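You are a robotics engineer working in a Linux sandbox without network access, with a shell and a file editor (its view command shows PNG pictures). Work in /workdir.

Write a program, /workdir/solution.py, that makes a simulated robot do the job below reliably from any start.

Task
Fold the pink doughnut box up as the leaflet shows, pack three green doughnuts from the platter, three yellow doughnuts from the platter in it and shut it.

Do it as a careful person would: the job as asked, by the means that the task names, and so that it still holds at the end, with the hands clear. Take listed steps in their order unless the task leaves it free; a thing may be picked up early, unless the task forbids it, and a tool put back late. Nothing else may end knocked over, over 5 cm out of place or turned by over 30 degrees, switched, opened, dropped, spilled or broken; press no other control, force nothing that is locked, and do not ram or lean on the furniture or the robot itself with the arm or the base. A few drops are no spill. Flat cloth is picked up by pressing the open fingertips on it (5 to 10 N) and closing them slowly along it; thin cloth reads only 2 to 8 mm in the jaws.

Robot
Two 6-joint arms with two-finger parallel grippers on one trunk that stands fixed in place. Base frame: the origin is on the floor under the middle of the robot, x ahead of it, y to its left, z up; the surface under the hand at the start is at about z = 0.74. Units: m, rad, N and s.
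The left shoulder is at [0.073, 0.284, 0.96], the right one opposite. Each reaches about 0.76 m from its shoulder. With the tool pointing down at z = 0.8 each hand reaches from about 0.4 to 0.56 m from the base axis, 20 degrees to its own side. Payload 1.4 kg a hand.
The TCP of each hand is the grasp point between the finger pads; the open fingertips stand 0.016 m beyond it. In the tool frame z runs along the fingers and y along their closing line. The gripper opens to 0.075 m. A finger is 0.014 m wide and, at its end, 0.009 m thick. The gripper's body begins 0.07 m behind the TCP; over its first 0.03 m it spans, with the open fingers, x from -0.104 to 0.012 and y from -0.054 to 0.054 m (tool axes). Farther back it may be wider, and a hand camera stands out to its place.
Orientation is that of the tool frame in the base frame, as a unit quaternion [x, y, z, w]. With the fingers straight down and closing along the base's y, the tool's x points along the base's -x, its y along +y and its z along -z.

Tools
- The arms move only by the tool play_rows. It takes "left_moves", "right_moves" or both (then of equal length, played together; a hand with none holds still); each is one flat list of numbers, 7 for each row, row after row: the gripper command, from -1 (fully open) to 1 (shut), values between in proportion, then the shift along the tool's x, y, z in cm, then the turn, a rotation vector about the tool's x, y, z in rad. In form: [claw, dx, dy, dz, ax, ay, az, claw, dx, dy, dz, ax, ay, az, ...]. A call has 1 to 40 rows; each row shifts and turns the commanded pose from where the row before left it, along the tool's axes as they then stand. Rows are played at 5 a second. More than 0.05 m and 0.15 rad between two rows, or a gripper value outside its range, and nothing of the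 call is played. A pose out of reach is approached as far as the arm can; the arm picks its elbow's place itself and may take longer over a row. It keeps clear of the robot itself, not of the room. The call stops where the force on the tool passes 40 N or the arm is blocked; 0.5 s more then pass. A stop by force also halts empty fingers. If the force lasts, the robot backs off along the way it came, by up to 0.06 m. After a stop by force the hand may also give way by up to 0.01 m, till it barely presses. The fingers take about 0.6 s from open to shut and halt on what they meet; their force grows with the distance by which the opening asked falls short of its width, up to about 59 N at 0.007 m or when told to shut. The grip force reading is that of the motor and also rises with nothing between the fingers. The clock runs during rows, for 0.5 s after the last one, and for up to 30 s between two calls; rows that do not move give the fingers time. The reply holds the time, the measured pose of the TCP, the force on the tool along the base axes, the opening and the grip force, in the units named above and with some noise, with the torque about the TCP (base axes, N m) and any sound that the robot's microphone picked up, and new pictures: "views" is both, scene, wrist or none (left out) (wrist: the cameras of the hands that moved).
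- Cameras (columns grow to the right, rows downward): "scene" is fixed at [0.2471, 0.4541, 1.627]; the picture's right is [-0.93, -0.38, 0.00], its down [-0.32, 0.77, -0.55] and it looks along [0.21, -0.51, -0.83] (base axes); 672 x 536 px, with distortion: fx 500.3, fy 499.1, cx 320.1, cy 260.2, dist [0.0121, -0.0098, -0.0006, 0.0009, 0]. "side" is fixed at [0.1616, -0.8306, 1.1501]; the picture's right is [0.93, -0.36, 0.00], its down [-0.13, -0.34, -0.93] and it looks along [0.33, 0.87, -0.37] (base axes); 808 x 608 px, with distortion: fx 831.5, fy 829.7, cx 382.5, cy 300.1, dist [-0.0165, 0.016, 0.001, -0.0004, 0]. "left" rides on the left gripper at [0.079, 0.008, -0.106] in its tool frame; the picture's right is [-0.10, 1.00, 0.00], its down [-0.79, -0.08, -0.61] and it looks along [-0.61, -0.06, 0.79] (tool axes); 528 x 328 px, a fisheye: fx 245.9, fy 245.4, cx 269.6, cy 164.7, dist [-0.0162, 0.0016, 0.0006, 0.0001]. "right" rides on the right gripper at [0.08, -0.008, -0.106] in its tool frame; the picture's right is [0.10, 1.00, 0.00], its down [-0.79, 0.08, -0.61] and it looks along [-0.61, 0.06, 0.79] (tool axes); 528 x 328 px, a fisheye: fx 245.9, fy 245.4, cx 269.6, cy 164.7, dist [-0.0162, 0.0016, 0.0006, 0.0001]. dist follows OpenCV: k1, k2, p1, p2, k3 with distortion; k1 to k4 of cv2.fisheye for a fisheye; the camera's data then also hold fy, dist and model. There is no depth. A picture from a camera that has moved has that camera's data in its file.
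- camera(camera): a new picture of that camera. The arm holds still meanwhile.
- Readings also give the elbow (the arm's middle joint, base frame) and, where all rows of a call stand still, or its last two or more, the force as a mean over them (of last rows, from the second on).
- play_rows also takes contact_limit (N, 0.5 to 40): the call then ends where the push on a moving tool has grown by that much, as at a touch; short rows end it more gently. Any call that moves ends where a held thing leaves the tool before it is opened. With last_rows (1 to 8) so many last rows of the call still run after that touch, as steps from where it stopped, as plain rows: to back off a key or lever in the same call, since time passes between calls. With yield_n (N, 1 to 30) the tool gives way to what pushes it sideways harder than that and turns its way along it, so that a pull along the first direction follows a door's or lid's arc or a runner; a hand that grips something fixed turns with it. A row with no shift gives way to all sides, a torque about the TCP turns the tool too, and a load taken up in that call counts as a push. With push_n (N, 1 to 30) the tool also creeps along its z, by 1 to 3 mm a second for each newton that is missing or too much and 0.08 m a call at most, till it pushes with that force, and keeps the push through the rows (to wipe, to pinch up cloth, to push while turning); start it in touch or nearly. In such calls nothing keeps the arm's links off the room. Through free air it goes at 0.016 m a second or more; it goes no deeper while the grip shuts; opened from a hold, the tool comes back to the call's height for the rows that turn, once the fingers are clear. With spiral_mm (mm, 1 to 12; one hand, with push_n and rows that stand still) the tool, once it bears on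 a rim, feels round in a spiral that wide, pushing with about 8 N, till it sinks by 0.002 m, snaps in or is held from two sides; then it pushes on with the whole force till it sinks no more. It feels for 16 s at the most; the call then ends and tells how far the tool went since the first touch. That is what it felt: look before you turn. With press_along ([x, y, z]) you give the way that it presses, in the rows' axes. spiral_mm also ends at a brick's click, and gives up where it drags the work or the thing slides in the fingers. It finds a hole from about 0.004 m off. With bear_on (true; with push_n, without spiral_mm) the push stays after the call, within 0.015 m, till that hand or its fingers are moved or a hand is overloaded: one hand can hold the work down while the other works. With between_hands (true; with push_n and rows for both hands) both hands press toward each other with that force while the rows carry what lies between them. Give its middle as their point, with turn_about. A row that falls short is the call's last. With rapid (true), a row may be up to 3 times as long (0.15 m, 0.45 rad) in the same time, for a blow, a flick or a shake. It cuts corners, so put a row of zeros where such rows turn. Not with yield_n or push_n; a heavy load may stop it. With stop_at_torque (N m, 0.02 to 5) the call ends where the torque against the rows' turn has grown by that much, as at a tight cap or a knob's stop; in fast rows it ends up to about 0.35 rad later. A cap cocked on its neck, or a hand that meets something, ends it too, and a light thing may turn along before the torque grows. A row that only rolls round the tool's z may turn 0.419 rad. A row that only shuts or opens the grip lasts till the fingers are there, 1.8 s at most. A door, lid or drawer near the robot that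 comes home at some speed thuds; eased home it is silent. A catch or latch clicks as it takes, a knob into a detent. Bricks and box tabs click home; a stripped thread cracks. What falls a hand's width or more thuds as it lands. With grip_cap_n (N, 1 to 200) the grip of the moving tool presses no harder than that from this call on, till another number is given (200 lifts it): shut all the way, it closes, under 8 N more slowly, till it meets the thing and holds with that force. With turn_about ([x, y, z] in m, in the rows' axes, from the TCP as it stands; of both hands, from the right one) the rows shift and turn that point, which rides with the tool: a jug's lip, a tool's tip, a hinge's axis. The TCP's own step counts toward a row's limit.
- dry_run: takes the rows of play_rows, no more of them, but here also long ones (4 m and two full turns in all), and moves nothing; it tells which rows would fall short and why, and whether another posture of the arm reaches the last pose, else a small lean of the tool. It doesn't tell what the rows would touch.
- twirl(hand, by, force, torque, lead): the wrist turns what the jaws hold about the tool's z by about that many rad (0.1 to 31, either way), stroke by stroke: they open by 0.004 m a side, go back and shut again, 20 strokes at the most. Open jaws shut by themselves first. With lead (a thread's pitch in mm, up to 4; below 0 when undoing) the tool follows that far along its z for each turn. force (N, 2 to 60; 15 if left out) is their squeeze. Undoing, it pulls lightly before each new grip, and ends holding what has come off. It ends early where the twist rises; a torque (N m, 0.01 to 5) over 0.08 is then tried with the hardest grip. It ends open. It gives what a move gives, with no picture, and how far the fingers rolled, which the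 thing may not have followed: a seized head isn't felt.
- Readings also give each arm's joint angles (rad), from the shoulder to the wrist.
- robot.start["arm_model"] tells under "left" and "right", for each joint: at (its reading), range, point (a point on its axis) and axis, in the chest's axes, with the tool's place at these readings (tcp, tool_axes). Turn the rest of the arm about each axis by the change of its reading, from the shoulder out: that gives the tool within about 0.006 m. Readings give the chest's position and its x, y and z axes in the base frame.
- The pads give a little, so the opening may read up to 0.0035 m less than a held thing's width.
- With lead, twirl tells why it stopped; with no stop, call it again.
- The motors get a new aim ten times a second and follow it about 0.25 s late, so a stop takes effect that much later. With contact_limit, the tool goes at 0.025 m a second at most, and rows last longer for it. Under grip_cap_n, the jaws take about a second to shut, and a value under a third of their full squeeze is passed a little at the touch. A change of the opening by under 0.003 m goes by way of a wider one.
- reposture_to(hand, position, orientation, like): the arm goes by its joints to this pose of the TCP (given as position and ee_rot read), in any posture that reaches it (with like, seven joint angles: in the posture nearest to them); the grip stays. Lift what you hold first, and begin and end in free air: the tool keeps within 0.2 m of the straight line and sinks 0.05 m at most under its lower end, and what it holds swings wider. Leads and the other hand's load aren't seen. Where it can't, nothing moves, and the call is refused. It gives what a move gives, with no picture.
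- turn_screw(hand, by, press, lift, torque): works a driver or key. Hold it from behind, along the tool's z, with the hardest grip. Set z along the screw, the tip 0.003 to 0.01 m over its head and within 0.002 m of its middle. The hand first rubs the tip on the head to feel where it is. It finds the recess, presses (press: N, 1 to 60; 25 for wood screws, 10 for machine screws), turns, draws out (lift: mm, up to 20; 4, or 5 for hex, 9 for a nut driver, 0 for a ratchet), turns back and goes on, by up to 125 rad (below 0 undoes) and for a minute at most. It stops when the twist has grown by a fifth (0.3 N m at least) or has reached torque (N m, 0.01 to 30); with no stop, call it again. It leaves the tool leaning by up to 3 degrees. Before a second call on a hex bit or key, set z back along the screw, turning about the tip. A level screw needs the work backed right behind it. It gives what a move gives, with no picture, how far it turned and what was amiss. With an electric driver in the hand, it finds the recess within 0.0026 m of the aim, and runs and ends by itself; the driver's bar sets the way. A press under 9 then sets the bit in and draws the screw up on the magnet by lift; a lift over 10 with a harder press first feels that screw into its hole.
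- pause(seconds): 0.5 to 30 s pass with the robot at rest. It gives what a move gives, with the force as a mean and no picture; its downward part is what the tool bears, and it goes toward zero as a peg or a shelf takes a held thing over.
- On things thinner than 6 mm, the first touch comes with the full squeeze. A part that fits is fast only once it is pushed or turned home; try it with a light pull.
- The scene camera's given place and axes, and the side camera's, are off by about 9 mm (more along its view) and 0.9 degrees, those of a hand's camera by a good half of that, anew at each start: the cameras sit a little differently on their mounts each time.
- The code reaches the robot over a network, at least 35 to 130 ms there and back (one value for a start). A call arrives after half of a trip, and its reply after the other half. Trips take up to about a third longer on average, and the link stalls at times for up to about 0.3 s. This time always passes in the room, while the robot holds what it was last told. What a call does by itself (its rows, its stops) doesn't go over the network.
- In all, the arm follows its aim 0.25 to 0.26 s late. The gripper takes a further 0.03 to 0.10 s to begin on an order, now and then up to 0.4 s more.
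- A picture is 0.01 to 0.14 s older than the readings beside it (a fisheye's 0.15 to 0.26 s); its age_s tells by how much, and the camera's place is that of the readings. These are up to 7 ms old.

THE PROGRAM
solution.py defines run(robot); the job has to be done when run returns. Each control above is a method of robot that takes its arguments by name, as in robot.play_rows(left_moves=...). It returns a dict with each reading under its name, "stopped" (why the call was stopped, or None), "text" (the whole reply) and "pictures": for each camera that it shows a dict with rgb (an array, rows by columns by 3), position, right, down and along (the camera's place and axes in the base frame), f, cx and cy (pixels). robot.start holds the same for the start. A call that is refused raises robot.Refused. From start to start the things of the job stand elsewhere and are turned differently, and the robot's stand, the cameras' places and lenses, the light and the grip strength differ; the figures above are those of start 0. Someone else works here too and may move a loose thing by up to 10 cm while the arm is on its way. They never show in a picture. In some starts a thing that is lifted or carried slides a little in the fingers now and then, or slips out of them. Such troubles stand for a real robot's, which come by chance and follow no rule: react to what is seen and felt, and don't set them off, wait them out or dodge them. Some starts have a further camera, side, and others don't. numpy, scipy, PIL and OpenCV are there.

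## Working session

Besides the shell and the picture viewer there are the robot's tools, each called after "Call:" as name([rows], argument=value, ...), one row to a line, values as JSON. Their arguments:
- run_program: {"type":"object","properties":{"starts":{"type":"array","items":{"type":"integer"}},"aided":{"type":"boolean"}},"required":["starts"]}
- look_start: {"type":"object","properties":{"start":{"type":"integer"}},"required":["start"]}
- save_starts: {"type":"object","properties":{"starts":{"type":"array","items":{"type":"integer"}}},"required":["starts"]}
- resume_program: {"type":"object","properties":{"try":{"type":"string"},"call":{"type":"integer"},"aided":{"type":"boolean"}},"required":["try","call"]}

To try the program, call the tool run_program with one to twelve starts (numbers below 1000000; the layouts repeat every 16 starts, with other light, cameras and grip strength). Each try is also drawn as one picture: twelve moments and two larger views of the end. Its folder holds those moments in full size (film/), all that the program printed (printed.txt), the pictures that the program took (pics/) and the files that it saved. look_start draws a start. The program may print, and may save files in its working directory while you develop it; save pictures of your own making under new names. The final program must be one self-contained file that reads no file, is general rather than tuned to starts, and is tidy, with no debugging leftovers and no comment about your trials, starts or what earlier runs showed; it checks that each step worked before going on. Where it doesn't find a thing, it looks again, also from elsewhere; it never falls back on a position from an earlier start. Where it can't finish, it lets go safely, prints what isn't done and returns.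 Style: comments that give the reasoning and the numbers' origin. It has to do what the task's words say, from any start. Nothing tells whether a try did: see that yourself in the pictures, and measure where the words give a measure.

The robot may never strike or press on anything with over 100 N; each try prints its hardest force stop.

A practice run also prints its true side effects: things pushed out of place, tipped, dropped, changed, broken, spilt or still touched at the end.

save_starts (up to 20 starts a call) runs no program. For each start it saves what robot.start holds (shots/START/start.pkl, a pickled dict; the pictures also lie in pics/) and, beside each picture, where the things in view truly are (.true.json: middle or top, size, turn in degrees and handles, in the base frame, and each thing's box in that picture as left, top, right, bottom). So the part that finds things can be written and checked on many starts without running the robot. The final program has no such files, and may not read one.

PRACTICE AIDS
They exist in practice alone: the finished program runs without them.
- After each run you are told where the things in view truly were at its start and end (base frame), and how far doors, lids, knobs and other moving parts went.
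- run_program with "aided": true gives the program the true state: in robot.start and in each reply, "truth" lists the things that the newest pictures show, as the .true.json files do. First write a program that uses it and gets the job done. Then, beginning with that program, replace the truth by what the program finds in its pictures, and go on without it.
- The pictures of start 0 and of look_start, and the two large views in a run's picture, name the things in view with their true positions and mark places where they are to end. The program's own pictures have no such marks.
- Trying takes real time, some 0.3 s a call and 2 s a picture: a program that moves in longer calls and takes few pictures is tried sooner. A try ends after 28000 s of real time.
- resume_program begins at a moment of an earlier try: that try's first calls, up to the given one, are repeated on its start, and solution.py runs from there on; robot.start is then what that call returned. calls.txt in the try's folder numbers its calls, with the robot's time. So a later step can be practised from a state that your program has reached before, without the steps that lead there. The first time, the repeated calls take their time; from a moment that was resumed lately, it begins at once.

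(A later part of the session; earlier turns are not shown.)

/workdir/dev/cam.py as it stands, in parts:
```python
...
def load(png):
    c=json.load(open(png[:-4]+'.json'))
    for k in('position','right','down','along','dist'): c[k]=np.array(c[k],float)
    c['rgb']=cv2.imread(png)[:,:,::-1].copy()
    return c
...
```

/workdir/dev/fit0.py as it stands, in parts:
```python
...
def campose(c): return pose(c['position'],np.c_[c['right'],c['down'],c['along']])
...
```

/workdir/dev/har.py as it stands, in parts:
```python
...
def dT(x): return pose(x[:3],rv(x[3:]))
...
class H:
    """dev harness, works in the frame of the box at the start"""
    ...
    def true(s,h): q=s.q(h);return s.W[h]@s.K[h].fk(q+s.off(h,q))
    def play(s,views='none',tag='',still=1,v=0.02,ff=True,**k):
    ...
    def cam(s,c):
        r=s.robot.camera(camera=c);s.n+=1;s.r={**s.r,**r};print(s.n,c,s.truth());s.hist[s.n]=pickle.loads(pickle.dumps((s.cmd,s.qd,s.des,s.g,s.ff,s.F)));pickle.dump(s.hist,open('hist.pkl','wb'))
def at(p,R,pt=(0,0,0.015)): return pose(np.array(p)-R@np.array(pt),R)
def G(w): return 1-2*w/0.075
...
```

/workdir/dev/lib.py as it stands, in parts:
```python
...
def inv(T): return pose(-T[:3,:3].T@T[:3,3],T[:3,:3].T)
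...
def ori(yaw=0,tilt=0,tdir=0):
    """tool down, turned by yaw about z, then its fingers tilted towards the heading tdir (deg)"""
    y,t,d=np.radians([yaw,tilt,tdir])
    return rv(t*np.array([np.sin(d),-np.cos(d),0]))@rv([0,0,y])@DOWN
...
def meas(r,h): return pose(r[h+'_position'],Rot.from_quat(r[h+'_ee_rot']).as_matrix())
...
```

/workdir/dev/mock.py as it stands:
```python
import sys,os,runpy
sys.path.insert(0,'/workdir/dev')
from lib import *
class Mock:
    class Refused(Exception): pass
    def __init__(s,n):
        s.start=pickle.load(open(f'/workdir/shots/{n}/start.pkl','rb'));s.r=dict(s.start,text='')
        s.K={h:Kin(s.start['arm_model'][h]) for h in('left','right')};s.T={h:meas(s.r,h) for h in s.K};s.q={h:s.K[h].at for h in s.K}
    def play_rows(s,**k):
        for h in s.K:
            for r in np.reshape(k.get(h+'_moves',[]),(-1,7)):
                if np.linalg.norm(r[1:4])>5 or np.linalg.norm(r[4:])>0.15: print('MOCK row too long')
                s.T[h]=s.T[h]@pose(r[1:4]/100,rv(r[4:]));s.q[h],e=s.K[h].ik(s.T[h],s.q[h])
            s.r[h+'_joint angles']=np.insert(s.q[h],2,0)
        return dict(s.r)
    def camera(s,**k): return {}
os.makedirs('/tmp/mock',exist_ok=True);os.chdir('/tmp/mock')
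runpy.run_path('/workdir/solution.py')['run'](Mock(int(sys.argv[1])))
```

Call:
run_program(starts=[0], aided=true)

```text
start 0: the program ran to its end; ended at 25 s after 11 calls; force stops 0; side effects: box is still touched; picture: runs/015_start0/film.png
truly, at the start (base frame, m): pink doughnut box middle [0.498, 0.026, 0.741], turned -1.0 degrees; green doughnut middle [0.426, -0.252, 0.755], turned 73.0 degrees; pink doughnut box inside top [0.498, 0.027, 0.743], turned -1.0 degrees; green doughnut middle [0.478, -0.349, 0.755], turned -74.0 degrees; green doughnut middle [0.576, -0.296, 0.755], turned -3.0 degrees; yellow doughnut middle [0.553, -0.371, 0.755], turned 68.0 degrees; yellow doughnut middle [0.501, -0.274, 0.755], turned -145.0 degrees; yellow doughnut middle [0.404, -0.326, 0.755], turned 144.0 degrees; pink doughnut box left front ear middle [0.363, -0.08, 0.741], turned to -0.0 degrees (shut 90.0, open 0.0); pink doughnut box left side middle [0.364, 0.027, 0.741], turned to 0.0 degrees (shut 90.0, open 0.0); pink doughnut box left back ear middle [0.365, 0.133, 0.741], turned to 0.0 degrees (shut 90.0, open 0.0); pink doughnut box front wall middle [0.497, -0.081, 0.741], turned to -0.0 degrees (shut 90.0, open 0.0); pink doughnut box wall top middle [0.496, -0.108, 0.741], turned to -0.0 degrees (shut 90.0, open 0.0); pink doughnut box inner wall middle [0.496, -0.136, 0.741], turned to -0.0 degrees (shut 90.0, open 0.0); platter middle [0.49, -0.311, 0.746], turned -107.0 degrees; pink doughnut box back wall middle [0.499, 0.132, 0.741], turned to -0.0 degrees (shut 90.0, open 0.0)
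truly, at the end (base frame, m): pink doughnut box middle [0.498, 0.026, 0.741], turned -1.0 degrees; green doughnut middle [0.426, -0.252, 0.755], turned 73.0 degrees; pink doughnut box inside top [0.498, 0.027, 0.743], turned -1.0 degrees; green doughnut middle [0.478, -0.349, 0.755], turned -74.0 degrees; green doughnut middle [0.576, -0.296, 0.755], turned -3.0 degrees; yellow doughnut middle [0.553, -0.371, 0.755], turned 68.0 degrees; yellow doughnut middle [0.501, -0.274, 0.755], turned -145.0 degrees; yellow doughnut middle [0.404, -0.326, 0.755], turned 144.0 degrees; pink doughnut box front wall middle [0.497, -0.081, 0.741], turned to 0.0 degrees (shut 90.0, open 0.0); pink doughnut box wall top middle [0.496, -0.108, 0.742], turned to -0.0 degrees (shut 90.0, open 0.0); pink doughnut box inner wall middle [0.496, -0.136, 0.742], turned to -0.0 degrees (shut 90.0, open 0.0); pink doughnut box left front ear middle [0.363, -0.08, 0.741], turned to 0.0 degrees (shut 90.0, open 0.0); pink doughnut box left side middle [0.364, 0.027, 0.741], turned to 0.0 degrees (shut 90.0, open 0.0); pink doughnut box right front ear middle [0.63, -0.083, 0.741], turned to 0.0 degrees (shut 90.0, open 0.0); pink doughnut box right side middle [0.631, 0.024, 0.741], turned to 0.0 degrees (shut 90.0, open 0.0); pink doughnut box back wall middle [0.499, 0.132, 0.741], turned to 0.0 degrees (shut 90.0, open 0.0)
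truly, parts that move: pink doughnut box left front ear turns from 90 (shut) to 0 (open) degrees: -0 at the start, -0 to -0 on the way, 0 at the end; pink doughnut box left side turns from 90 (shut) to 0 (open) degrees: 0 at the start, 0 to 0 on the way, 0 at the end; pink doughnut box left back ear turns from 90 (shut) to 0 (open) degrees: 0 at the start, 0 to 0 on the way, 0 at the end; pink doughnut box front wall turns from 90 (shut) to 0 (open) degrees: -0 at the start, -0 to -0 on the way, 0 at the end; pink doughnut box wall top turns from 90 (shut) to 0 (open) degrees: -0 at the start, -0 to -0 on the way, -0 at the end; pink doughnut box inner wall turns from 90 (shut) to 0 (open) degrees: -0 at the start, -0 to -0 on the way, -0 at the end; pink doughnut box back wall turns from 90 (shut) to 0 (open) degrees: -0 at the start, -0 to -0 on the way, 0 at the end; pink doughnut box lid flap turns from 90 (shut) to 0 (open) degrees: 0 at the start, 0 to 0 on the way, -0 at the end
1 pre l tip[-21, 321, 104] e[-1, 1, 1] r[0, 0, 0] F[-0.1, 0.3, 0.4] w30.3 g0 r tip[0, -60, 99] e[0, 0, -1] r[0, 0, 0] F[-0.7, -0.3, 1.0] w0.0 g46  
2 press l tip[-21, 316, 14] e[-1, -1, -2] r[0, 0, 0] F[-0.1, 0.8, 1.9] w30.3 g0 r tip[-5, -63, 3] e[-5, -3, -2] r[-1, 1, 0] F[-1.6, -0.7, 13.4] w0.0 g45  
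3 down l tip[-21, 316, 7] e[-1, 0, 3] r[0, 0, 0] F[-0.1, 1.4, 5.2] w30.3 g0  
4 in l tip[-21, 307, 8] e[-1, -4, 4] r[-1, 0, 0] F[0.0, 4.3, 2.8] w30.5 g2  box[0, 0, 1] y-1 t0 
5 up4 l tip[-24, 287, 19] e[-4, -23, 2] r[-4, 1, 0] F[-0.4, -0.1, -2.2] w30.2 g0  box[0, 0, 1] y-1 t0 
6 up10 l tip[-23, 285, 39] e[-3, -23, 2] r[-4, 1, 0] F[-0.4, -0.0, -1.7] w30.2 g0  box[0, 0, 1] y-1 t0 
7 up20 l tip[-21, 287, 71] e[-1, -13, 1] r[-3, 0, 0] F[-0.2, -0.4, -1.3] w30.2 g0  box[0, 0, 1] y-1 t0 
8 up30 l tip[-21, 273, 99] e[-1, -12, -1] r[-2, 1, 0] F[-0.1, -0.5, -1.4] w30.2 g0  box[0, 0, 1] y-1 t0 
9 up45 l tip[-20, 251, 145] e[0, -3, 4] r[-1, 0, 0] F[-0.3, -0.3, -0.8] w30.2 g0  box[0, 0, 1] y-1 t0 
10 up60 l tip[-22, 211, 169] e[-2, -2, -2] r[0, 0, 0] F[0.3, 0.0, -0.2] w30.2 g0  box[0, 0, 1] y-1 t0 
11 side  box[0, 0, 1] y-1 t0
```

```bash
cd /workdir; cat >> dev/har.py <<'E'
HO=np.array([[0.1032,-0.1832],[0.1062,-0.133],[0.108,-0.131],[0.11,-0.1364],[0.1455,-0.1364],[0.155,-0.1178],[0.155,-0.079],[0.1577,-0.078],[0.1577,0.078],[0.155,0.079],[0.155,0.1178],[0.1455,0.1364],[0.1102,0.1364],[0.106,0.134],[0.1161,0.1404],[0.127,0.1515],[0.1367,0.1657],[0.1453,0.1833],[0.1453,0.2622],[0.1052,0.2782],[0.104,0.284],[0.0997,0.285],[0.0879,0.3255]])
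def see(s,h):
    import fit0
    r=s.r;c=dict(r['pictures'][h])
    for k in('position','right','down','along','dist'): c[k]=np.array(c[k],float)
    X=inv(meas(r,h))@fit0.campose(c)@dT(s.p[h][1]);T0=s.true(h)@X;T0[2,3]-=0.0015
    Tf,S,m,n,res=fit0.fit(c,T0,HO,(12,8,5,3,3));T=Tf@inv(X);T[2,3]+=0.0015;w=r[h+'_grip_width']
    f=lambda T:[((T@[0,y*w/2,0.015,1])[:3]*1e3).round(1).tolist() for y in(-1,1)]
    print('   see',len(res),'%.2f'%np.median(abs(res)),'cam',f(T),'kin',f(s.true(h)))
    return T
E
cat > solution.py <<'E'
import sys,os; sys.path.insert(0,'/workdir/dev')
from har import *
def run(robot):
    s=H(robot,3);w=0.04
    s.play(left=[(at([0.03,0.05,0.12],ori(-30)),G(w))],right=[(at([-0.02,-0.45,0.22],ori(0)),1)])
    # one finger alone on the card, tilted to the outside (its back is lowest)
    for t in (6,15,25):
        R=ori(-30,t,-120);pt=(0,w/2,0.015)
        s.play(left=[(at([0.03,0.03,0.02],R,pt),G(w))])
        s.play(left=[(at([0.03,0.03,0.002],R,pt),G(w),(0,0,-1),pt)],views='wrist',v=0.005,tag=f'card{t}');see(s,'left')
        s.play(left=[(at([0.03,0.03,0.025],R,pt),G(w))])
    # outer finger on the table beside the far flap
    for t in (6,15):
        R=ori(-90,t,180);pt=(0,w/2,0.015)
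        s.play(left=[(at([0.17,0.03,0.03],R,pt),G(w))])
        s.play(left=[(at([0.17,0.03,0.0],R,pt),G(w),(0,0,-1),pt)],views='wrist',v=0.005,tag=f'table{t}');see(s,'left')
        s.play(left=[(at([0.15,0.03,0.0],R,pt),G(w),(0,0,-1),pt)],views='wrist',v=0.003,tag=f'push{t}');see(s,'left')
        s.play(left=[(at([0.17,0.03,0.025],R,pt),G(w))])
E
python3 dev/mock.py 3 2>&1 | grep -c unreach
```

```text
17
```

Call:
run_program(starts=[3], aided=true)

```text
start 3: the program crashed; ended at 29 s after 17 calls; force stops 0; side effects: none; picture: runs/016_start3/film.png
truly, at the start (base frame, m): pink doughnut box middle [0.355, 0.124, 0.741], turned -8.0 degrees; green doughnut middle [0.46, -0.286, 0.755], turned -77.0 degrees; pink doughnut box inside top [0.356, 0.126, 0.743], turned -8.0 degrees; green doughnut middle [0.464, -0.13, 0.755], turned -1.0 degrees; green doughnut middle [0.384, -0.206, 0.755], turned -148.0 degrees; yellow doughnut middle [0.462, -0.208, 0.755], turned 141.0 degrees; yellow doughnut middle [0.382, -0.284, 0.755], turned -6.0 degrees; yellow doughnut middle [0.386, -0.128, 0.755], turned 70.0 degrees; platter middle [0.423, -0.207, 0.746], turned 179.0 degrees; pink doughnut box left front ear middle [0.209, 0.035, 0.741], turned to -0.0 degrees (shut 90.0, open 0.0); pink doughnut box front wall middle [0.341, 0.018, 0.741], turned to -0.0 degrees (shut 90.0, open 0.0); pink doughnut box wall top middle [0.338, -0.009, 0.741], turned to -0.0 degrees (shut 90.0, open 0.0); pink doughnut box inner wall middle [0.334, -0.036, 0.741], turned to -0.0 degrees (shut 90.0, open 0.0); pink doughnut box left side middle [0.223, 0.141, 0.741], turned to 0.0 degrees (shut 90.0, open 0.0); pink doughnut box right front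 ear middle [0.474, 0.0, 0.741], turned to -0.0 degrees (shut 90.0, open 0.0); pink doughnut box left back ear middle [0.237, 0.246, 0.741], turned to 0.0 degrees (shut 90.0, open 0.0)
truly, at the end (base frame, m): pink doughnut box middle [0.352, 0.125, 0.742], turned -8.0 degrees; green doughnut middle [0.46, -0.286, 0.755], turned -77.0 degrees; pink doughnut box inside top [0.352, 0.126, 0.743], turned -8.0 degrees; green doughnut middle [0.464, -0.13, 0.755], turned -1.0 degrees; green doughnut middle [0.384, -0.206, 0.755], turned -148.0 degrees; yellow doughnut middle [0.462, -0.208, 0.755], turned 141.0 degrees; yellow doughnut middle [0.382, -0.284, 0.755], turned -6.0 degrees; yellow doughnut middle [0.386, -0.128, 0.755], turned 70.0 degrees; pink doughnut box right side middle [0.484, 0.107, 0.742], turned to 0.0 degrees (shut 90.0, open 0.0); pink doughnut box right back ear middle [0.498, 0.212, 0.742], turned to 0.0 degrees (shut 90.0, open 0.0); pink doughnut box right front ear middle [0.47, 0.001, 0.742], turned to 0.0 degrees (shut 90.0, open 0.0); box leaflet middle [0.666, 0.098, 0.873], turned -96.0 degrees; pink doughnut box back wall middle [0.366, 0.23, 0.742], turned to -0.0 degrees (shut 90.0, open 0.0); pink doughnut box right lid wing middle [0.502, 0.317, 0.741], turned to 0.0 degrees (shut 90.0, open 0.0); pink doughnut box front wall middle [0.338, 0.019, 0.741], turned to 0.0 degrees (shut 90.0, open 0.0); pink doughnut box wall top middle [0.334, -0.008, 0.742], turned to -0.0 degrees (shut 90.0, open 0.0)
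truly, parts that move: pink doughnut box left front ear turns from 90 (shut) to 0 (open) degrees: -0 at the start, -0 to -0 on the way, -0 at the end; pink doughnut box front wall turns from 90 (shut) to 0 (open) degrees: -0 at the start, -0 to -0 on the way, 0 at the end; pink doughnut box wall top turns from 90 (shut) to 0 (open) degrees: -0 at the start, -0 to -0 on the way, -0 at the end; pink doughnut box inner wall turns from 90 (shut) to 0 (open) degrees: -0 at the start, -0 to -0 on the way, -0 at the end; pink doughnut box left side turns from 90 (shut) to 0 (open) degrees: 0 at the start, 0 to 0 on the way, 0 at the end; pink doughnut box right front ear turns from 90 (shut) to 0 (open) degrees: -0 at the start, -0 to -0 on the way, 0 at the end; pink doughnut box left back ear turns from 90 (shut) to 0 (open) degrees: 0 at the start, 0 to 0 on the way, 0 at the end; pink doughnut box back wall turns from 90 (shut) to 0 (open) degrees: -0 at the start, -0 to -0 on the way, -0 at the end
 4.7], [155.9, 31.0, 2.4]] kin [[114.4, 29.2, 1.3], [154.2, 29.2, -2.0]]
unreach left  0.029 [ 0.422   1.4014  0.3157  1.5658  1.512  -1.2848]
unreach left  0.07 [ 0.4144  1.3472  0.4133  1.4813  1.4919 -1.2965]
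unreach left table15 0.067 [ 0.4144  1.3573  0.4133  1.4796  1.4917 -1.2965]
unreach left table15 0.065 [ 0.4144  1.3675  0.4133  1.4784  1.4917 -1.2965]
unreach left table15 0.062 [ 0.4144  1.3776  0.4133  1.4768  1.4917 -1.2965]
unreach left table15 0.059 [ 0.4144  1.3877  0.4133  1.4749  1.4917 -1.2965]
unreach left table15 0.056 [ 0.4144  1.3977  0.4133  1.4726  1.4917 -1.2964]
unreach left table15 0.054 [ 0.4144  1.4078  0.4133  1.4699  1.4917 -1.2964]
16 table15 l tip[158, 27, -1] e[8, -3, -6] r[-2, -7, 0] F[1.4, -0.7, 2.6] w40.0 g0  box[-3, 1, 2] y-8 t0 
   see 81 0.12 cam [[140.0, 25.7, 7.0], [179.8, 25.5, 2.2]] kin [[138.7, 26.9, 2.2], [178.3, 26.5, -3.6]]
unreach left push15 0.055 [ 0.4159  1.4074  0.4133  1.4854  1.4913 -1.295 ]
unreach left push15 0.057 [ 0.4173  1.4071  0.4133  1.5058  1.4909 -1.2935]
unreach left push15 0.058 [ 0.4189  1.4064  0.4133  1.5342  1.4905 -1.292 ]
unreach left push15 0.007 [ 0.4204  1.6261  0.0133  1.5674  1.4902 -1.2905]
unreach left push15 0.027 [ 0.4221  1.6765  0.0133  1.5651  1.49   -1.2896]
unreach left push15 0.009 [ 0.4235  1.518   0.199   1.5659  1.4894 -1.2874]
unreach left push15 0.019 [ 0.4251  1.4605  0.3152  1.5663  1.4889 -1.2858]
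Traceback (most recent call last):
  File "solution.py", line 17, in run
    s.play(left=[(at([0.15,0.03,0.0],R,pt),G(w),(0,0,-1),pt)],views='wrist',v=0.003,tag=f'push{t}');see(s,'left')
    ~~~~~~^^^^^^^^^^^^^^^^^^^^^^^^^^^^^^^^^^^^^^^^^^^^^^^^^^^^^^^^^^^^^^^^^^^^^^^^^^^^^^^^^^^^^^^^^
  File "/workdir/dev/har.py", line 45, in play
    s.r=s.robot.play_rows(**{h+'_moves':[float(x) for r in R[h][a:a+40] for x in r] for h in R},views=views if a+40>=n else 'none',**k);s.n+=1
        ~~~~~~~~~~~~~~~~~^^^^^^^^^^^^^^^^^^^^^^^^^^^^^^^^^^^^^^^^^^^^^^^^^^^^^^^^^^^^^^^^^^^^^^^^^^^^^^^^^^^^^^^^^^^^^^^^^^^^^^^^^^^^^^
Refused: row 4 steps farther than a row can; nothing moved
```

```bash
cd /workdir; grep -v unreach runs/016_start3/printed.txt | head -20; grep unreach runs/016_start3/printed.txt | head -5; python3 -c "
import pickle,numpy as np
m=pickle.load(open('shots/3/start.pkl','rb'))['arm_model']['left']
for k,v in m.items(): print(k,np.round(v,3).tolist())"
```

```text
3 card6 l tip[17, 12, 5] e[-3, -1, 1] r[0, 0, 0] F[0.7, 0.4, 4.0] w40.0 g0  box[0, 0, 1] y-8 t0 
   see 63 0.14 cam [[9.3, -2.2, 7.6], [29.3, 32.2, 3.3]] kin [[7.2, -5.0, 6.9], [27.1, 29.4, 2.7]]
6 card15 l tip[20, 13, 9] e[-1, 0, 2] r[0, 0, 0] F[0.6, 0.5, 3.7] w40.1 g0  box[0, 0, 1] y-8 t0 
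   see 64 0.16 cam [[10.8, -2.2, 14.9], [30.4, 31.2, 4.5]] kin [[9.9, -3.5, 14.5], [29.4, 29.9, 4.0]]
9 card25 l tip[22, 15, 14] e[1, 0, 3] r[0, 0, 0] F[0.7, 0.9, 3.2] w39.7 g0  box[0, 0, 1] y-8 t0 
   see 68 0.17 cam [[14.4, 1.3, 22.2], [32.9, 32.2, 5.5]] kin [[12.6, -0.8, 21.9], [30.7, 30.3, 5.2]]
12 table6 l tip[146, 28, -1] e[-4, -2, -3] r[0, 0, 0] F[0.2, -0.7, 2.0] w40.0 g0  box[0, 0, 1] y-8 t0 
   see 81 0.11 cam [[125.0, 30.6, 5.7], [164.8, 30.7, 2.2]] kin [[126.4, 28.4, 1.4], [166.1, 28.1, -3.1]]
13 push6 l tip[134, 29, 0] e[4, -1, -2] r[0, -1, 0] F[0.7, 0.4, -1.1] w40.0 g1  box[-2, 0, 2] y-8 t0 
   see 81 0.09 cam [[115.9, 30.7, 4.7], [155.9, 31.0, 2.4]] kin [[114.4, 29.2, 1.3], [154.2, 29.2, -2.0]]
16 table15 l tip[158, 27, -1] e[8, -3, -6] r[-2, -7, 0] F[1.4, -0.7, 2.6] w40.0 g0  box[-3, 1, 2] y-8 t0 
   see 81 0.12 cam [[140.0, 25.7, 7.0], [179.8, 25.5, 2.2]] kin [[138.7, 26.9, 2.2], [178.3, 26.5, -3.6]]
Traceback (most recent call last):
  File "solution.py", line 17, in run
    s.play(left=[(at([0.15,0.03,0.0],R,pt),G(w),(0,0,-1),pt)],views='wrist',v=0.003,tag=f'push{t}');see(s,'left')
    ~~~~~~^^^^^^^^^^^^^^^^^^^^^^^^^^^^^^^^^^^^^^^^^^^^^^^^^^^^^^^^^^^^^^^^^^^^^^^^^^^^^^^^^^^^^^^^^
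unreach left  0.029 [ 0.422   1.4014  0.3157  1.5658  1.512  -1.2848]
unreach left  0.07 [ 0.4144  1.3472  0.4133  1.4813  1.4919 -1.2965]
unreach left table15 0.067 [ 0.4144  1.3573  0.4133  1.4796  1.4917 -1.2965]
unreach left table15 0.065 [ 0.4144  1.3675  0.4133  1.4784  1.4917 -1.2965]
unreach left table15 0.062 [ 0.4144  1.3776  0.4133  1.4768  1.4917 -1.2965]
at [0.819, 0.398, 0.0, 1.298, 1.441, 1.575, 0.816]
range [[-2.583, 3.019], [-1.536, 2.059], [0.0, 0.0], [0.035, 3.054], [-1.536, 1.536], [0.035, 3.107], [-2.059, 2.059]]
point [[0.06, 0.3, -0.041], [0.074, 0.285, 0.0], [0.074, 0.285, 0.0], [0.144, 0.211, 0.243], [0.315, 0.028, 0.272], [0.342, -0.002, 0.199], [0.315, 0.027, 0.163]]
axis [[0.0, 0.0, -1.0], [0.73, 0.683, 0.0], [0.0, 0.0, 0.0], [0.73, 0.683, 0.0], [0.73, 0.683, 0.0], [0.683, -0.73, 0.005], [-0.006, 0.0, 1.0]]Traceback (most recent call last):
  File "<string>", line 4, in <module>
    for k,v in m.items(): print(k,np.round(v,3).tolist())
                                  ~~~~~~~~^^^^^
    return _wrapfunc(a, 'round', decimals=decimals, out=out)
    return _wrapit(obj, method, *args, **kwds)
    result = getattr(arr, method)(*args, **kwds)
numpy._core._exceptions._UFuncOutputCastingError: Cannot cast ufunc 'multiply' output from dtype('float64') to dtype('bool') with casting rule 'same_kind'
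```

```bash
cd /workdir; cat > solution.py <<'E'
import sys,os; sys.path.insert(0,'/workdir/dev')
from har import *
def run(robot):
    s=H(robot,0)
    Rr=ori(60,40,60);Rl=ori(-90,0,0);Y=0.06;pt=(0,0,0.015)
    L=lambda x,z,F:(at([x,Y,z],Rl,pt),1,F)
    s.play(left=[L(-0.14,0.1,(0,0,0))],right=[(at([0.05,-0.11,0.10],Rr),1)],tag='pre')
    s.play(right=[(at([0.05,-0.11,0.007],Rr),1),(at([0.05,-0.11,0.007],Rr),1,(0,0,-10))],left=[L(-0.14,0.012,(0,0,0))],tag='press')
    for N in (2,5,10,20):
        s.play(left=[L(-0.14,0.003,(0,0,-N))],tag=f'N{N}',v=0.004,views='wrist');see(s,'left')
    s.play(left=[L(-0.14,0.012,(0,0,0)),L(-0.175,0.012,(0,0,0))],v=0.01)
    for N in (3,10,1):
        s.play(left=[L(-0.175,0,(0,0,-N))],tag=f'T{N}',v=0.004,views='wrist');see(s,'left')
    for f in (1,2,3,4):
        s.play(left=[L(-0.166,0,(f,0,-1))],tag=f'H{f}',v=0.002,views='wrist');see(s,'left')
    for z in (0.002,0.004,0.007,0.012,0.02):
        s.play(left=[L(-0.166,z,(4,0,1))],tag=f'up{z}',v=0.002,views='wrist');see(s,'left')
E
python3 dev/mock.py 0 2>&1 | grep -c unreach
```

```text
0
```

Call:
run_program(starts=[0], aided=true)

```text
start 0: the program ran to its end; ended at 35 s after 19 calls; force stops 0; side effects: box front is still touched; box left side is still touched; picture: runs/017_start0/film.png
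truly, at the start (base frame, m): pink doughnut box middle [0.498, 0.026, 0.741], turned -1.0 degrees; green doughnut middle [0.426, -0.252, 0.755], turned 73.0 degrees; pink doughnut box inside top [0.498, 0.027, 0.743], turned -1.0 degrees; green doughnut middle [0.478, -0.349, 0.755], turned -74.0 degrees; green doughnut middle [0.576, -0.296, 0.755], turned -3.0 degrees; yellow doughnut middle [0.553, -0.371, 0.755], turned 68.0 degrees; yellow doughnut middle [0.501, -0.274, 0.755], turned -145.0 degrees; yellow doughnut middle [0.404, -0.326, 0.755], turned 144.0 degrees; pink doughnut box left front ear middle [0.363, -0.08, 0.741], turned to -0.0 degrees (shut 90.0, open 0.0); pink doughnut box left side middle [0.364, 0.027, 0.741], turned to 0.0 degrees (shut 90.0, open 0.0); pink doughnut box left back ear middle [0.365, 0.133, 0.741], turned to 0.0 degrees (shut 90.0, open 0.0); pink doughnut box front wall middle [0.497, -0.081, 0.741], turned to -0.0 degrees (shut 90.0, open 0.0); pink doughnut box wall top middle [0.496, -0.108, 0.741], turned to -0.0 degrees (shut 90.0, open 0.0); pink doughnut box inner wall middle [0.496, -0.136, 0.741], turned to -0.0 degrees (shut 90.0, open 0.0); platter middle [0.49, -0.311, 0.746], turned -107.0 degrees; pink doughnut box back wall middle [0.499, 0.132, 0.741], turned to -0.0 degrees (shut 90.0, open 0.0)
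truly, at the end (base frame, m): pink doughnut box middle [0.502, 0.026, 0.75], turned -2.0 degrees; green doughnut middle [0.426, -0.252, 0.755], turned 73.0 degrees; pink doughnut box inside top [0.502, 0.028, 0.751], turned -2.0 degrees; green doughnut middle [0.478, -0.349, 0.755], turned -74.0 degrees; green doughnut middle [0.576, -0.296, 0.755], turned -3.0 degrees; yellow doughnut middle [0.553, -0.371, 0.755], turned 68.0 degrees; yellow doughnut middle [0.501, -0.274, 0.755], turned -145.0 degrees; yellow doughnut middle [0.404, -0.326, 0.755], turned 144.0 degrees; pink doughnut box wall top middle [0.498, -0.107, 0.741], turned to 0.4 degrees (shut 90.0, open 0.0); pink doughnut box front wall middle [0.498, -0.08, 0.742], turned to 5.4 degrees (shut 90.0, open 0.0); pink doughnut box inner wall middle [0.497, -0.135, 0.742], turned to -0.0 degrees (shut 90.0, open 0.0); pink doughnut box left back ear middle [0.372, 0.136, 0.762], turned to 0.4 degrees (shut 90.0, open 0.0); pink doughnut box left side middle [0.368, 0.03, 0.752], turned to 5.0 degrees (shut 90.0, open 0.0); pink doughnut box right front ear middle [0.632, -0.085, 0.742], turned to 5.1 degrees (shut 90.0, open 0.0); pink doughnut box right side middle [0.635, 0.022, 0.75], turned to 0.0 degrees (shut 90.0, open 0.0); pink doughnut box left lid wing middle [0.385, 0.24, 0.767], turned to -0.0 degrees (shut 90.0, open 0.0)
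truly, parts that move: pink doughnut box left front ear turns from 90 (shut) to 0 (open) degrees: -0 at the start, -0 to -0 on the way, -0 at the end; pink doughnut box left side turns from 90 (shut) to 0 (open) degrees: 0 at the start, -0.1 to 5 on the way, 5 at the end; pink doughnut box left back ear turns from 90 (shut) to 0 (open) degrees: 0 at the start, 0 to 0.4 on the way, 0.4 at the end; pink doughnut box front wall turns from 90 (shut) to 0 (open) degrees: -0 at the start, -0.1 to 5.4 on the way, 5.4 at the end; pink doughnut box wall top turns from 90 (shut) to 0 (open) degrees: -0 at the start, -0 to 0.4 on the way, 0.4 at the end; pink doughnut box inner wall turns from 90 (shut) to 0 (open) degrees: -0 at the start, -0 to -0 on the way, -0 at the end; pink doughnut box back wall turns from 90 (shut) to 0 (open) degrees: -0 at the start, -0 to -0 on the way, 0 at the end; pink doughnut box right front ear turns from 90 (shut) to 0 (open) degrees: -0 at the start, -0 to 5.1 on the way, 5.1 at the end
ee 54 0.15 cam [[-178.2, 61.8, -0.8], [-178.0, 61.8, -0.8]] kin [[-177.9, 62.4, 0.6], [-177.7, 62.4, 0.6]]
9 T10 l tip[-178, 62, 1] e[-3, 2, 1] r[1, 0, 0] F[-0.3, -0.3, 13.6] w0.2 g46  box[0, 0, 2] y-1 t0 
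   see 54 0.14 cam [[-178.0, 61.7, -1.0], [-177.8, 61.7, -1.0]] kin [[-178.0, 62.4, 0.6], [-177.8, 62.4, 0.6]]
10 T1 l tip[-177, 63, 1] e[-2, 3, 1] r[1, 0, 0] F[-0.2, -0.2, 4.6] w0.2 g45  box[0, 0, 2] y-1 t0 
   see 55 0.15 cam [[-177.9, 61.6, -1.3], [-177.7, 61.6, -1.3]] kin [[-177.1, 62.6, 0.7], [-176.9, 62.6, 0.7]]
11 H1 l tip[-173, 63, 1] e[-7, 3, 1] r[1, 2, 0] F[-2.0, -0.5, 3.8] w0.2 g45  box[0, 0, 2] y-1 t0 
   see 51 0.14 cam [[-174.9, 62.0, -1.7], [-174.7, 62.0, -1.8]] kin [[-172.7, 62.8, 1.3], [-172.5, 62.8, 1.3]]
12 H2 l tip[-163, 61, 1] e[3, 1, 1] r[1, 0, 0] F[-2.0, -0.1, 2.9] w0.2 g45  box[0, 0, 2] y-1 t0 
   see 53 0.17 cam [[-165.3, 60.7, -1.3], [-165.1, 60.7, -1.3]] kin [[-163.1, 61.2, 1.1], [-162.9, 61.2, 1.1]]
13 H3 l tip[-163, 61, 1] e[3, 1, 1] r[1, 0, 0] F[-3.0, -0.1, 2.9] w0.2 g45  box[0, 0, 1] y-1 t0 
   see 53 0.16 cam [[-165.3, 60.8, -0.9], [-165.1, 60.8, -0.9]] kin [[-163.3, 61.0, 1.1], [-163.1, 61.0, 1.1]]
14 H4 l tip[-163, 61, 1] e[3, 1, 1] r[0, 0, 0] F[-4.0, -0.2, 2.8] w0.2 g45  box[0, 0, 2] y-1 t0 
   see 53 0.23 cam [[-165.3, 60.5, -1.5], [-165.1, 60.5, -1.5]] kin [[-162.9, 60.7, 1.1], [-162.7, 60.7, 1.1]]
15 up0.002 l tip[-160, 63, 2] e[6, 3, 0] r[1, 0, 0] F[-3.7, 0.7, -2.5] w0.2 g45  box[2, 0, 2] y-1 t0 
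   see 54 0.11 cam [[-165.9, 60.7, -0.2], [-165.7, 60.7, -0.2]] kin [[-160.6, 62.8, 2.0], [-160.4, 62.8, 2.0]]
16 up0.004 l tip[-159, 63, 5] e[7, 3, 1] r[1, -1, 0] F[-3.4, 1.2, -3.7] w0.2 g46  box[3, 0, 2] y-2 t1 ls=2.5 
   see 56 0.17 cam [[-165.6, 60.1, 1.0], [-165.4, 60.2, 1.0]] kin [[-159.2, 63.5, 5.0], [-159.0, 63.5, 5.0]]
17 up0.007 l tip[-159, 64, 8] e[7, 4, 1] r[1, -1, 0] F[-3.3, 1.3, -4.3] w0.2 g45  box[3, 0, 4] y-2 t1 fw=1.4 ls=3.1 rfe=1.4 
   see 56 0.19 cam [[-165.7, 60.2, 2.2], [-165.5, 60.2, 2.2]] kin [[-158.9, 64.3, 7.5], [-158.7, 64.3, 7.5]]
18 up0.012 l tip[-158, 64, 11] e[8, 4, -1] r[1, -1, 0] F[-3.1, 1.3, -4.9] w0.2 g45  box[4, 0, 5] y-2 t3 fw=2.6 ls=3.8 rfe=2.6 
   see 54 0.22 cam [[-165.8, 60.0, 3.6], [-165.6, 60.0, 3.6]] kin [[-158.4, 63.8, 11.5], [-158.2, 63.8, 11.5]]
19 up0.02 l tip[-158, 64, 20] e[8, 4, 0] r[1, -1, 0] F[-3.1, 1.2, -4.7] w0.2 g45  box[4, 0, 10] y-2 t6 fw=5.4 ls=5.0 rfe=5.1 
   see 55 0.26 cam [[-165.8, 59.8, 2.3], [-165.6, 59.8, 2.3]] kin [[-158.0, 63.5, 20.0], [-157.8, 63.5, 20.0]]
```

```bash
cd /workdir; head -14 runs/017_start0/printed.txt | cut -c1-150
```

```text
1 pre l tip[-141, 61, 97] e[-1, 1, -3] r[0, 0, 0] F[-0.3, -0.5, 2.0] w0.2 g45 r tip[49, -109, 99] e[-1, 1, -1] r[0, 0, 0] F[-0.2, -0.7, 0.9] w0.0 g46 
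2 press l tip[-142, 62, 10] e[-2, 2, -2] r[0, 0, 0] F[-0.3, -0.6, 2.6] w0.2 g45 r tip[44, -112, 3] e[-6, -2, -4] r[0, 1, 0] F[-0.7, -1.3, 11.7] w0.0 g
3 N2 l tip[-142, 62, 4] e[-2, 2, 1] r[0, 0, 0] F[-0.4, -0.7, 5.9] w0.2 g46  box[0, 0, 1] y-1 t0 
   see 58 0.12 cam [[-144.1, 60.8, 3.8], [-143.9, 60.8, 3.8]] kin [[-142.1, 62.0, 3.9], [-141.9, 62.0, 3.9]]
4 N5 l tip[-142, 62, 4] e[-2, 2, 1] r[0, 0, 0] F[-0.4, -0.7, 8.9] w0.2 g45  box[0, 0, 1] y-1 t0 
   see 58 0.11 cam [[-144.1, 60.8, 3.5], [-143.9, 60.8, 3.5]] kin [[-142.3, 61.7, 3.8], [-142.1, 61.7, 3.8]]
5 N10 l tip[-143, 62, 3] e[-3, 2, 0] r[0, 1, 0] F[-0.4, -0.8, 13.5] w0.2 g45  box[0, 0, 1] y-1 t0 
   see 59 0.11 cam [[-144.2, 60.6, 3.8], [-144.0, 60.6, 3.8]] kin [[-142.7, 61.5, 3.0], [-142.5, 61.5, 3.0]]
6 N20 l tip[-144, 62, 2] e[-4, 2, -1] r[0, 1, 0] F[-0.3, -0.8, 23.5] w0.2 g45  box[0, 0, 1] y-1 t0 
   see 59 0.13 cam [[-144.0, 60.7, 3.3], [-143.8, 60.7, 3.3]] kin [[-143.7, 61.8, 2.4], [-143.5, 61.8, 2.4]]
8 T3 l tip[-178, 62, 1] e[-3, 2, 1] r[1, 0, 0] F[-0.3, -0.3, 6.5] w0.2 g45  box[0, 0, 2] y-1 t0 
   see 54 0.15 cam [[-178.2, 61.8, -0.8], [-178.0, 61.8, -0.8]] kin [[-177.9, 62.4, 0.6], [-177.7, 62.4, 0.6]]
9 T10 l tip[-178, 62, 1] e[-3, 2, 1] r[1, 0, 0] F[-0.3, -0.3, 13.6] w0.2 g46  box[0, 0, 2] y-1 t0 
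   see 54 0.14 cam [[-178.0, 61.7, -1.0], [-177.8, 61.7, -1.0]] kin [[-178.0, 62.4, 0.6], [-177.8, 62.4, 0.6]]
```

```bash
cd /workdir; cat > solution.py <<'E'
import sys,os; sys.path.insert(0,'/workdir/dev')
from har import *
def run(robot):
    s=H(robot,0);Y=0.06;N=7
    def L(a,w,z,g,F,xi=-0.092,u=1):
        pt=(0,w/2,0.015);R=ori(-90,a,180)
        lift=max(0,0.008*np.sin(np.radians(a)))
        return (at([xi,Y,z+lift],R,pt),g,F,(0,u*(w/2+0.004),0.015))
    s.play(left=[L(-3,0.072,0.08,G(.072),(0,0,0))],tag='pre')
    s.play(left=[L(-3,0.072,0.015,G(.072),(0,0,0))],tag='low',views='wrist');see(s,'left')
    s.play(left=[L(-3,0.072,0.0035,G(.072),(0,0,-N),u=0.6)],tag='press',v=0.005,views='wrist');see(s,'left')
    s.play(left=[L(-3,0.068,0.0035,1,(0,0,-N),u=0.8)]*4,tag='pinch',grip_cap_n=3,views='wrist');see(s,'left')
    for a in (-3,-1,1,3,6,10,15):
        w=s.r['left_grip_width']
        if w<0.045: break
        s.play(left=[L(a,w,0.0035,1,(0,0,-N))],tag=f'roll{a}',v=0.002,views='wrist');see(s,'left')
E
python3 dev/mock.py 0 2>&1 | grep -c unreach
```

```text
0
```

Call:
run_program(starts=[0], aided=true)

```text
start 0: the program ran to its end; ended at 16 s after 9 calls; force stops 0; side effects: box is still touched; picture: runs/018_start0/film.png
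truly, at the start (base frame, m): pink doughnut box middle [0.498, 0.026, 0.741], turned -1.0 degrees; green doughnut middle [0.426, -0.252, 0.755], turned 73.0 degrees; pink doughnut box inside top [0.498, 0.027, 0.743], turned -1.0 degrees; green doughnut middle [0.478, -0.349, 0.755], turned -74.0 degrees; green doughnut middle [0.576, -0.296, 0.755], turned -3.0 degrees; yellow doughnut middle [0.553, -0.371, 0.755], turned 68.0 degrees; yellow doughnut middle [0.501, -0.274, 0.755], turned -145.0 degrees; yellow doughnut middle [0.404, -0.326, 0.755], turned 144.0 degrees; pink doughnut box left front ear middle [0.363, -0.08, 0.741], turned to -0.0 degrees (shut 90.0, open 0.0); pink doughnut box left side middle [0.364, 0.027, 0.741], turned to 0.0 degrees (shut 90.0, open 0.0); pink doughnut box left back ear middle [0.365, 0.133, 0.741], turned to 0.0 degrees (shut 90.0, open 0.0); pink doughnut box front wall middle [0.497, -0.081, 0.741], turned to -0.0 degrees (shut 90.0, open 0.0); pink doughnut box wall top middle [0.496, -0.108, 0.741], turned to -0.0 degrees (shut 90.0, open 0.0); pink doughnut box inner wall middle [0.496, -0.136, 0.741], turned to -0.0 degrees (shut 90.0, open 0.0); platter middle [0.49, -0.311, 0.746], turned -107.0 degrees; pink doughnut box back wall middle [0.499, 0.132, 0.741], turned to -0.0 degrees (shut 90.0, open 0.0)
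truly, at the end (base frame, m): pink doughnut box middle [0.493, 0.025, 0.741], turned -1.0 degrees; green doughnut middle [0.426, -0.252, 0.755], turned 73.0 degrees; pink doughnut box inside top [0.493, 0.027, 0.743], turned -1.0 degrees; green doughnut middle [0.478, -0.349, 0.755], turned -74.0 degrees; green doughnut middle [0.576, -0.296, 0.755], turned -3.0 degrees; yellow doughnut middle [0.553, -0.371, 0.755], turned 68.0 degrees; yellow doughnut middle [0.501, -0.274, 0.755], turned -145.0 degrees; yellow doughnut middle [0.404, -0.326, 0.755], turned 144.0 degrees; pink doughnut box left back ear middle [0.361, 0.132, 0.742], turned to 0.0 degrees (shut 90.0, open 0.0); pink doughnut box left side middle [0.359, 0.027, 0.742], turned to 0.2 degrees (shut 90.0, open 0.0); pink doughnut box back wall middle [0.494, 0.131, 0.741], turned to 0.0 degrees (shut 90.0, open 0.0); pink doughnut box left lid wing middle [0.372, 0.237, 0.742], turned to 0.0 degrees (shut 90.0, open 0.0); pink doughnut box left front ear middle [0.358, -0.081, 0.742], turned to -0.0 degrees (shut 90.0, open 0.0); pink doughnut box lid middle [0.495, 0.232, 0.742], turned to -0.0 degrees (shut 90.0, open 0.0); pink doughnut box front wall middle [0.492, -0.081, 0.742], turned to 0.0 degrees (shut 90.0, open 0.0); pink doughnut box wall top middle [0.492, -0.109, 0.742], turned to -0.0 degrees (shut 90.0, open 0.0)
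truly, parts that move: pink doughnut box left front ear turns from 90 (shut) to 0 (open) degrees: -0 at the start, -0 to -0 on the way, -0 at the end; pink doughnut box left side turns from 90 (shut) to 0 (open) degrees: 0 at the start, 0 to 7.9 on the way, 0.2 at the end; pink doughnut box left back ear turns from 90 (shut) to 0 (open) degrees: 0 at the start, 0 to 0 on the way, 0 at the end; pink doughnut box front wall turns from 90 (shut) to 0 (open) degrees: -0 at the start, -0 to -0 on the way, 0 at the end; pink doughnut box wall top turns from 90 (shut) to 0 (open) degrees: -0 at the start, -0 to -0 on the way, -0 at the end; pink doughnut box inner wall turns from 90 (shut) to 0 (open) degrees: -0 at the start, -0 to -0 on the way, -0 at the end; pink doughnut box back wall turns from 90 (shut) to 0 (open) degrees: -0 at the start, -0 to 0.1 on the way, 0 at the end; pink doughnut box left lid wing turns from 90 (shut) to 0 (open) degrees: 0 at the start, 0 to 0 on the way, 0 at the end
1 pre l tip[-130, 63, 74] e[-2, 3, -4] r[0, 0, 0] F[-0.1, -0.5, 1.4] w72.2 g0  
2 low l tip[-129, 62, 11] e[-2, 2, -2] r[0, 0, 0] F[-0.2, -0.6, 2.5] w72.2 g0  box[0, 0, 1] y-1 t0 
   see 86 0.10 cam [[-167.8, 61.3, 7.0], [-95.7, 61.1, 11.1]] kin [[-165.5, 62.1, 9.3], [-93.4, 62.2, 13.0]]
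3 press l tip[-134, 64, 2] e[-6, 4, 1] r[0, 1, 0] F[-0.3, -0.7, 10.8] w72.1 g0  box[0, 0, 1] y-1 t0 
   see 80 0.13 cam [[-171.3, 63.3, -1.0], [-99.2, 63.2, 1.9]] kin [[-169.6, 64.3, 1.3], [-97.6, 64.3, 3.5]]
4 pinch l tip[-130, 64, 3] e[-4, 4, 1] r[1, 1, 0] F[-0.0, -0.2, 9.4] w57.4 g5  box[-3, 0, 1] y-1 t0 
   see 78 0.11 cam [[-158.9, 63.3, -1.0], [-101.6, 63.1, 1.3]] kin [[-158.8, 63.5, 1.7], [-101.4, 63.7, 3.4]]
5 roll-3 l tip[-130, 64, 2] e[-10, 4, 0] r[1, 2, 0] F[0.0, -0.6, 10.3] w57.4 g6  box[-3, 0, 1] y-1 t0 
   see 77 0.13 cam [[-158.8, 63.1, -0.5], [-101.4, 62.9, 1.4]] kin [[-158.9, 63.7, 1.8], [-101.5, 63.8, 3.1]]
6 roll-1 l tip[-130, 64, 4] e[-10, 4, 1] r[1, 2, 0] F[0.6, -0.2, 10.1] w57.3 g5  box[-3, 0, 1] y-1 t0 ls=2.8 
   see 77 0.17 cam [[-158.7, 63.0, 0.1], [-101.4, 63.0, 0.2]] kin [[-159.1, 63.6, 3.9], [-101.8, 63.7, 3.2]]
7 roll1 l tip[-130, 64, 5] e[-9, 4, 1] r[1, 2, 0] F[0.4, -0.1, 10.2] w57.3 g4  box[-3, 0, 1] y-1 t0 ls=5.8 
   see 77 0.22 cam [[-158.8, 62.5, 0.0], [-101.6, 62.5, -1.9]] kin [[-158.4, 63.4, 6.9], [-101.2, 63.6, 4.0]]
8 roll3 l tip[-130, 63, 6] e[-9, 3, 0] r[1, 2, 0] F[0.7, -0.1, 9.4] w57.2 g4  box[-3, 0, 1] y-1 t0 ls=7.9 
   see 76 0.22 cam [[-158.7, 62.7, 1.5], [-101.6, 62.7, -2.0]] kin [[-158.4, 63.4, 8.3], [-101.4, 63.4, 3.6]]
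9 roll6 l tip[-125, 63, 7] e[-5, 3, 0] r[1, 1, 0] F[0.9, 0.2, 8.7] w43.6 g0  box[-5, -1, 1] y-1 t0 
   see 70 0.12 cam [[-146.8, 63.0, 7.6], [-103.5, 62.9, 2.4]] kin [[-146.9, 62.7, 10.0], [-103.6, 62.9, 4.5]]
```

```bash
cd /workdir; cat > solution.py <<'E'
import sys,os; sys.path.insert(0,'/workdir/dev')
from har import *
def run(robot):
    s=H(robot,0,('018_start0',6));Y=0.063;N=14
    def L(a,w,z,g,F,xi=-0.100,u=1):
        pt=(0,w/2,0.015);R=ori(-90,a,180)
        lift=max(0,0.008*np.sin(np.radians(a)))
        return (at([xi,Y,z+lift],R,pt),g,F,(0,u*(w/2+0.004),0.015))
    s.play(left=[L(-1,0.0573,0.0035,1,(0,0,-N))],tag='N',grip_cap_n=3,views='wrist')
    s.play(left=[L(-1,0.0573,0.0035,1,(0,0,-N))]*2,tag='pinch',grip_cap_n=6,views='wrist')
    for a in (1,3,5,7,10,13,17,22):
        w=s.r['left_grip_width']
        if w<0.035: break
        s.play(left=[L(a,w,0.0035,1,(0,0,-N))],tag=f'roll{a}',v=0.002,views='wrist')
E
python3 dev/mock.py 0 2>&1 | grep -c unreach
```

```text
0
```

Call:
resume_program(try="018_start0", call=6, aided=true)

```text
start 0: the program ran to its end; ended at 21 s after 6 calls; force stops 0; side effects: box is still touched; picture: runs/019_start0/film.png
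truly, at the start (base frame, m): pink doughnut box middle [0.498, 0.026, 0.741], turned -1.0 degrees; green doughnut middle [0.426, -0.252, 0.755], turned 73.0 degrees; pink doughnut box inside top [0.498, 0.027, 0.743], turned -1.0 degrees; green doughnut middle [0.478, -0.349, 0.755], turned -74.0 degrees; green doughnut middle [0.576, -0.296, 0.755], turned -3.0 degrees; yellow doughnut middle [0.553, -0.371, 0.755], turned 68.0 degrees; yellow doughnut middle [0.501, -0.274, 0.755], turned -145.0 degrees; yellow doughnut middle [0.404, -0.326, 0.755], turned 144.0 degrees; pink doughnut box left front ear middle [0.363, -0.08, 0.741], turned to -0.0 degrees (shut 90.0, open 0.0); pink doughnut box left side middle [0.364, 0.027, 0.741], turned to 0.0 degrees (shut 90.0, open 0.0); pink doughnut box left back ear middle [0.365, 0.133, 0.741], turned to 0.0 degrees (shut 90.0, open 0.0); pink doughnut box front wall middle [0.497, -0.081, 0.741], turned to -0.0 degrees (shut 90.0, open 0.0); pink doughnut box wall top middle [0.496, -0.108, 0.741], turned to -0.0 degrees (shut 90.0, open 0.0); pink doughnut box inner wall middle [0.496, -0.136, 0.741], turned to -0.0 degrees (shut 90.0, open 0.0); platter middle [0.49, -0.311, 0.746], turned -107.0 degrees; pink doughnut box back wall middle [0.499, 0.132, 0.741], turned to -0.0 degrees (shut 90.0, open 0.0)
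truly, at the end (base frame, m): pink doughnut box middle [0.487, 0.024, 0.741], turned -1.0 degrees; green doughnut middle [0.426, -0.252, 0.755], turned 73.0 degrees; pink doughnut box inside top [0.487, 0.025, 0.743], turned -1.0 degrees; green doughnut middle [0.478, -0.349, 0.755], turned -74.0 degrees; green doughnut middle [0.576, -0.296, 0.755], turned -3.0 degrees; yellow doughnut middle [0.553, -0.371, 0.755], turned 68.0 degrees; yellow doughnut middle [0.501, -0.274, 0.755], turned -145.0 degrees; yellow doughnut middle [0.404, -0.326, 0.755], turned 144.0 degrees; pink doughnut box left back ear middle [0.355, 0.131, 0.742], turned to 0.1 degrees (shut 90.0, open 0.0); pink doughnut box left side middle [0.354, 0.026, 0.742], turned to 0.8 degrees (shut 90.0, open 0.0); pink doughnut box back wall middle [0.489, 0.13, 0.741], turned to 0.1 degrees (shut 90.0, open 0.0); pink doughnut box left lid wing middle [0.367, 0.236, 0.741], turned to 0.0 degrees (shut 90.0, open 0.0); pink doughnut box left front ear middle [0.352, -0.082, 0.742], turned to -0.0 degrees (shut 90.0, open 0.0); pink doughnut box lid middle [0.49, 0.231, 0.742], turned to -0.1 degrees (shut 90.0, open 0.0); pink doughnut box front wall middle [0.486, -0.083, 0.742], turned to -0.0 degrees (shut 90.0, open 0.0); pink doughnut box wall top middle [0.485, -0.11, 0.742], turned to -0.0 degrees (shut 90.0, open 0.0)
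truly, parts that move: pink doughnut box left front ear turns from 90 (shut) to 0 (open) degrees: -0 at the start, -0 to -0 on the way, -0 at the end; pink doughnut box left side turns from 90 (shut) to 0 (open) degrees: 0 at the start, 0 to 5.5 on the way, 0.8 at the end; pink doughnut box left back ear turns from 90 (shut) to 0 (open) degrees: 0 at the start, 0 to 0.1 on the way, 0.1 at the end; pink doughnut box front wall turns from 90 (shut) to 0 (open) degrees: -0 at the start, -0 to -0 on the way, -0 at the end; pink doughnut box wall top turns from 90 (shut) to 0 (open) degrees: -0 at the start, -0 to -0 on the way, -0 at the end; pink doughnut box inner wall turns from 90 (shut) to 0 (open) degrees: -0 at the start, -0 to -0 on the way, -0 at the end; pink doughnut box back wall turns from 90 (shut) to 0 (open) degrees: -0 at the start, -0 to 0.1 on the way, 0.1 at the end; pink doughnut box left lid wing turns from 90 (shut) to 0 (open) degrees: 0 at the start, 0 to 0 on the way, 0 at the end
7 N l tip[-132, 64, 2] e[-4, 1, -1] r[0, 0, 0] F[1.9, 0.7, 13.6] w57.3 g5  box[-3, 0, 1] y-1 t0 ls=0.9 
8 pinch l tip[-132, 64, 3] e[-4, 1, 0] r[0, 0, 0] F[1.9, 0.7, 13.8] w57.3 g4  box[-3, 0, 1] y-1 t0 ls=0.9 
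9 roll1 l tip[-131, 64, 4] e[-2, 1, -1] r[0, 0, 0] F[2.4, -0.1, 16.4] w57.1 g4  box[-3, 0, 1] y-1 t0 ls=3.0 
10 roll3 l tip[-131, 65, 4] e[-3, 2, -1] r[1, 0, 0] F[2.4, 0.1, 16.2] w57.0 g4  box[-3, 0, 1] y-1 t0 ls=5.5 
11 roll5 l tip[-125, 62, 5] e[4, -1, -2] r[0, 0, 0] F[2.6, 0.2, 15.0] w39.5 g0  box[-5, -1, 1] y-1 t0 ls=0.8 
12 roll7 l tip[-111, 61, 4] e[9, -2, -3] r[0, -2, -1] F[2.5, 0.3, 14.2] w0.0 g0  box[-11, -2, 1] y-1 t0 ls=0.8
```

```bash
cd /workdir; cat > solution.py <<'E'
import sys,os; sys.path.insert(0,'/workdir/dev')
from har import *
def run(robot):
    s=H(robot,0)
    Rr=ori(70,45,75);Y=0.04;w=0.05;pt=(0,-w/2,0.015)
    L=lambda x,z,t,F:(at([x,Y,z],ori(-90,t,0),pt),G(w),F,pt)
    s.play(left=[L(-0.165,0.1,5,(0,0,0))],right=[(at([0.02,-0.06,0.10],Rr),1)],tag='pre')
    s.play(right=[(at([0.02,-0.06,0.007],Rr),1),(at([0.02,-0.06,0.007],Rr),1,(0,0,-10))],left=[L(-0.163,0.012,5,(0,0,0))],tag='press')
    s.play(left=[L(-0.163,0.001,5,(0,0,-1))],tag='down',v=0.004)
    s.play(left=[L(-0.158,0.001,5,(3,0,-1))],tag='in',v=0.002,views='wrist');see(s,'left')
    for z,t in((0.004,5),(0.007,12),(0.009,22),(0.010,32)):
        s.play(left=[L(-0.158,z,t,(3,0,1))],tag=f'up{z}',v=0.002,views='wrist')
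    for x,z,t in((-0.152,0.008,32),(-0.145,0.008,32),(-0.135,0.008,32)):
        s.play(left=[L(x,z,t,(3,0,1))],tag=f'in{x}',v=0.002,views='wrist')
    s.cam('side')
E
python3 dev/mock.py 0 2>&1 | grep -c unreach
```

```text
0
```

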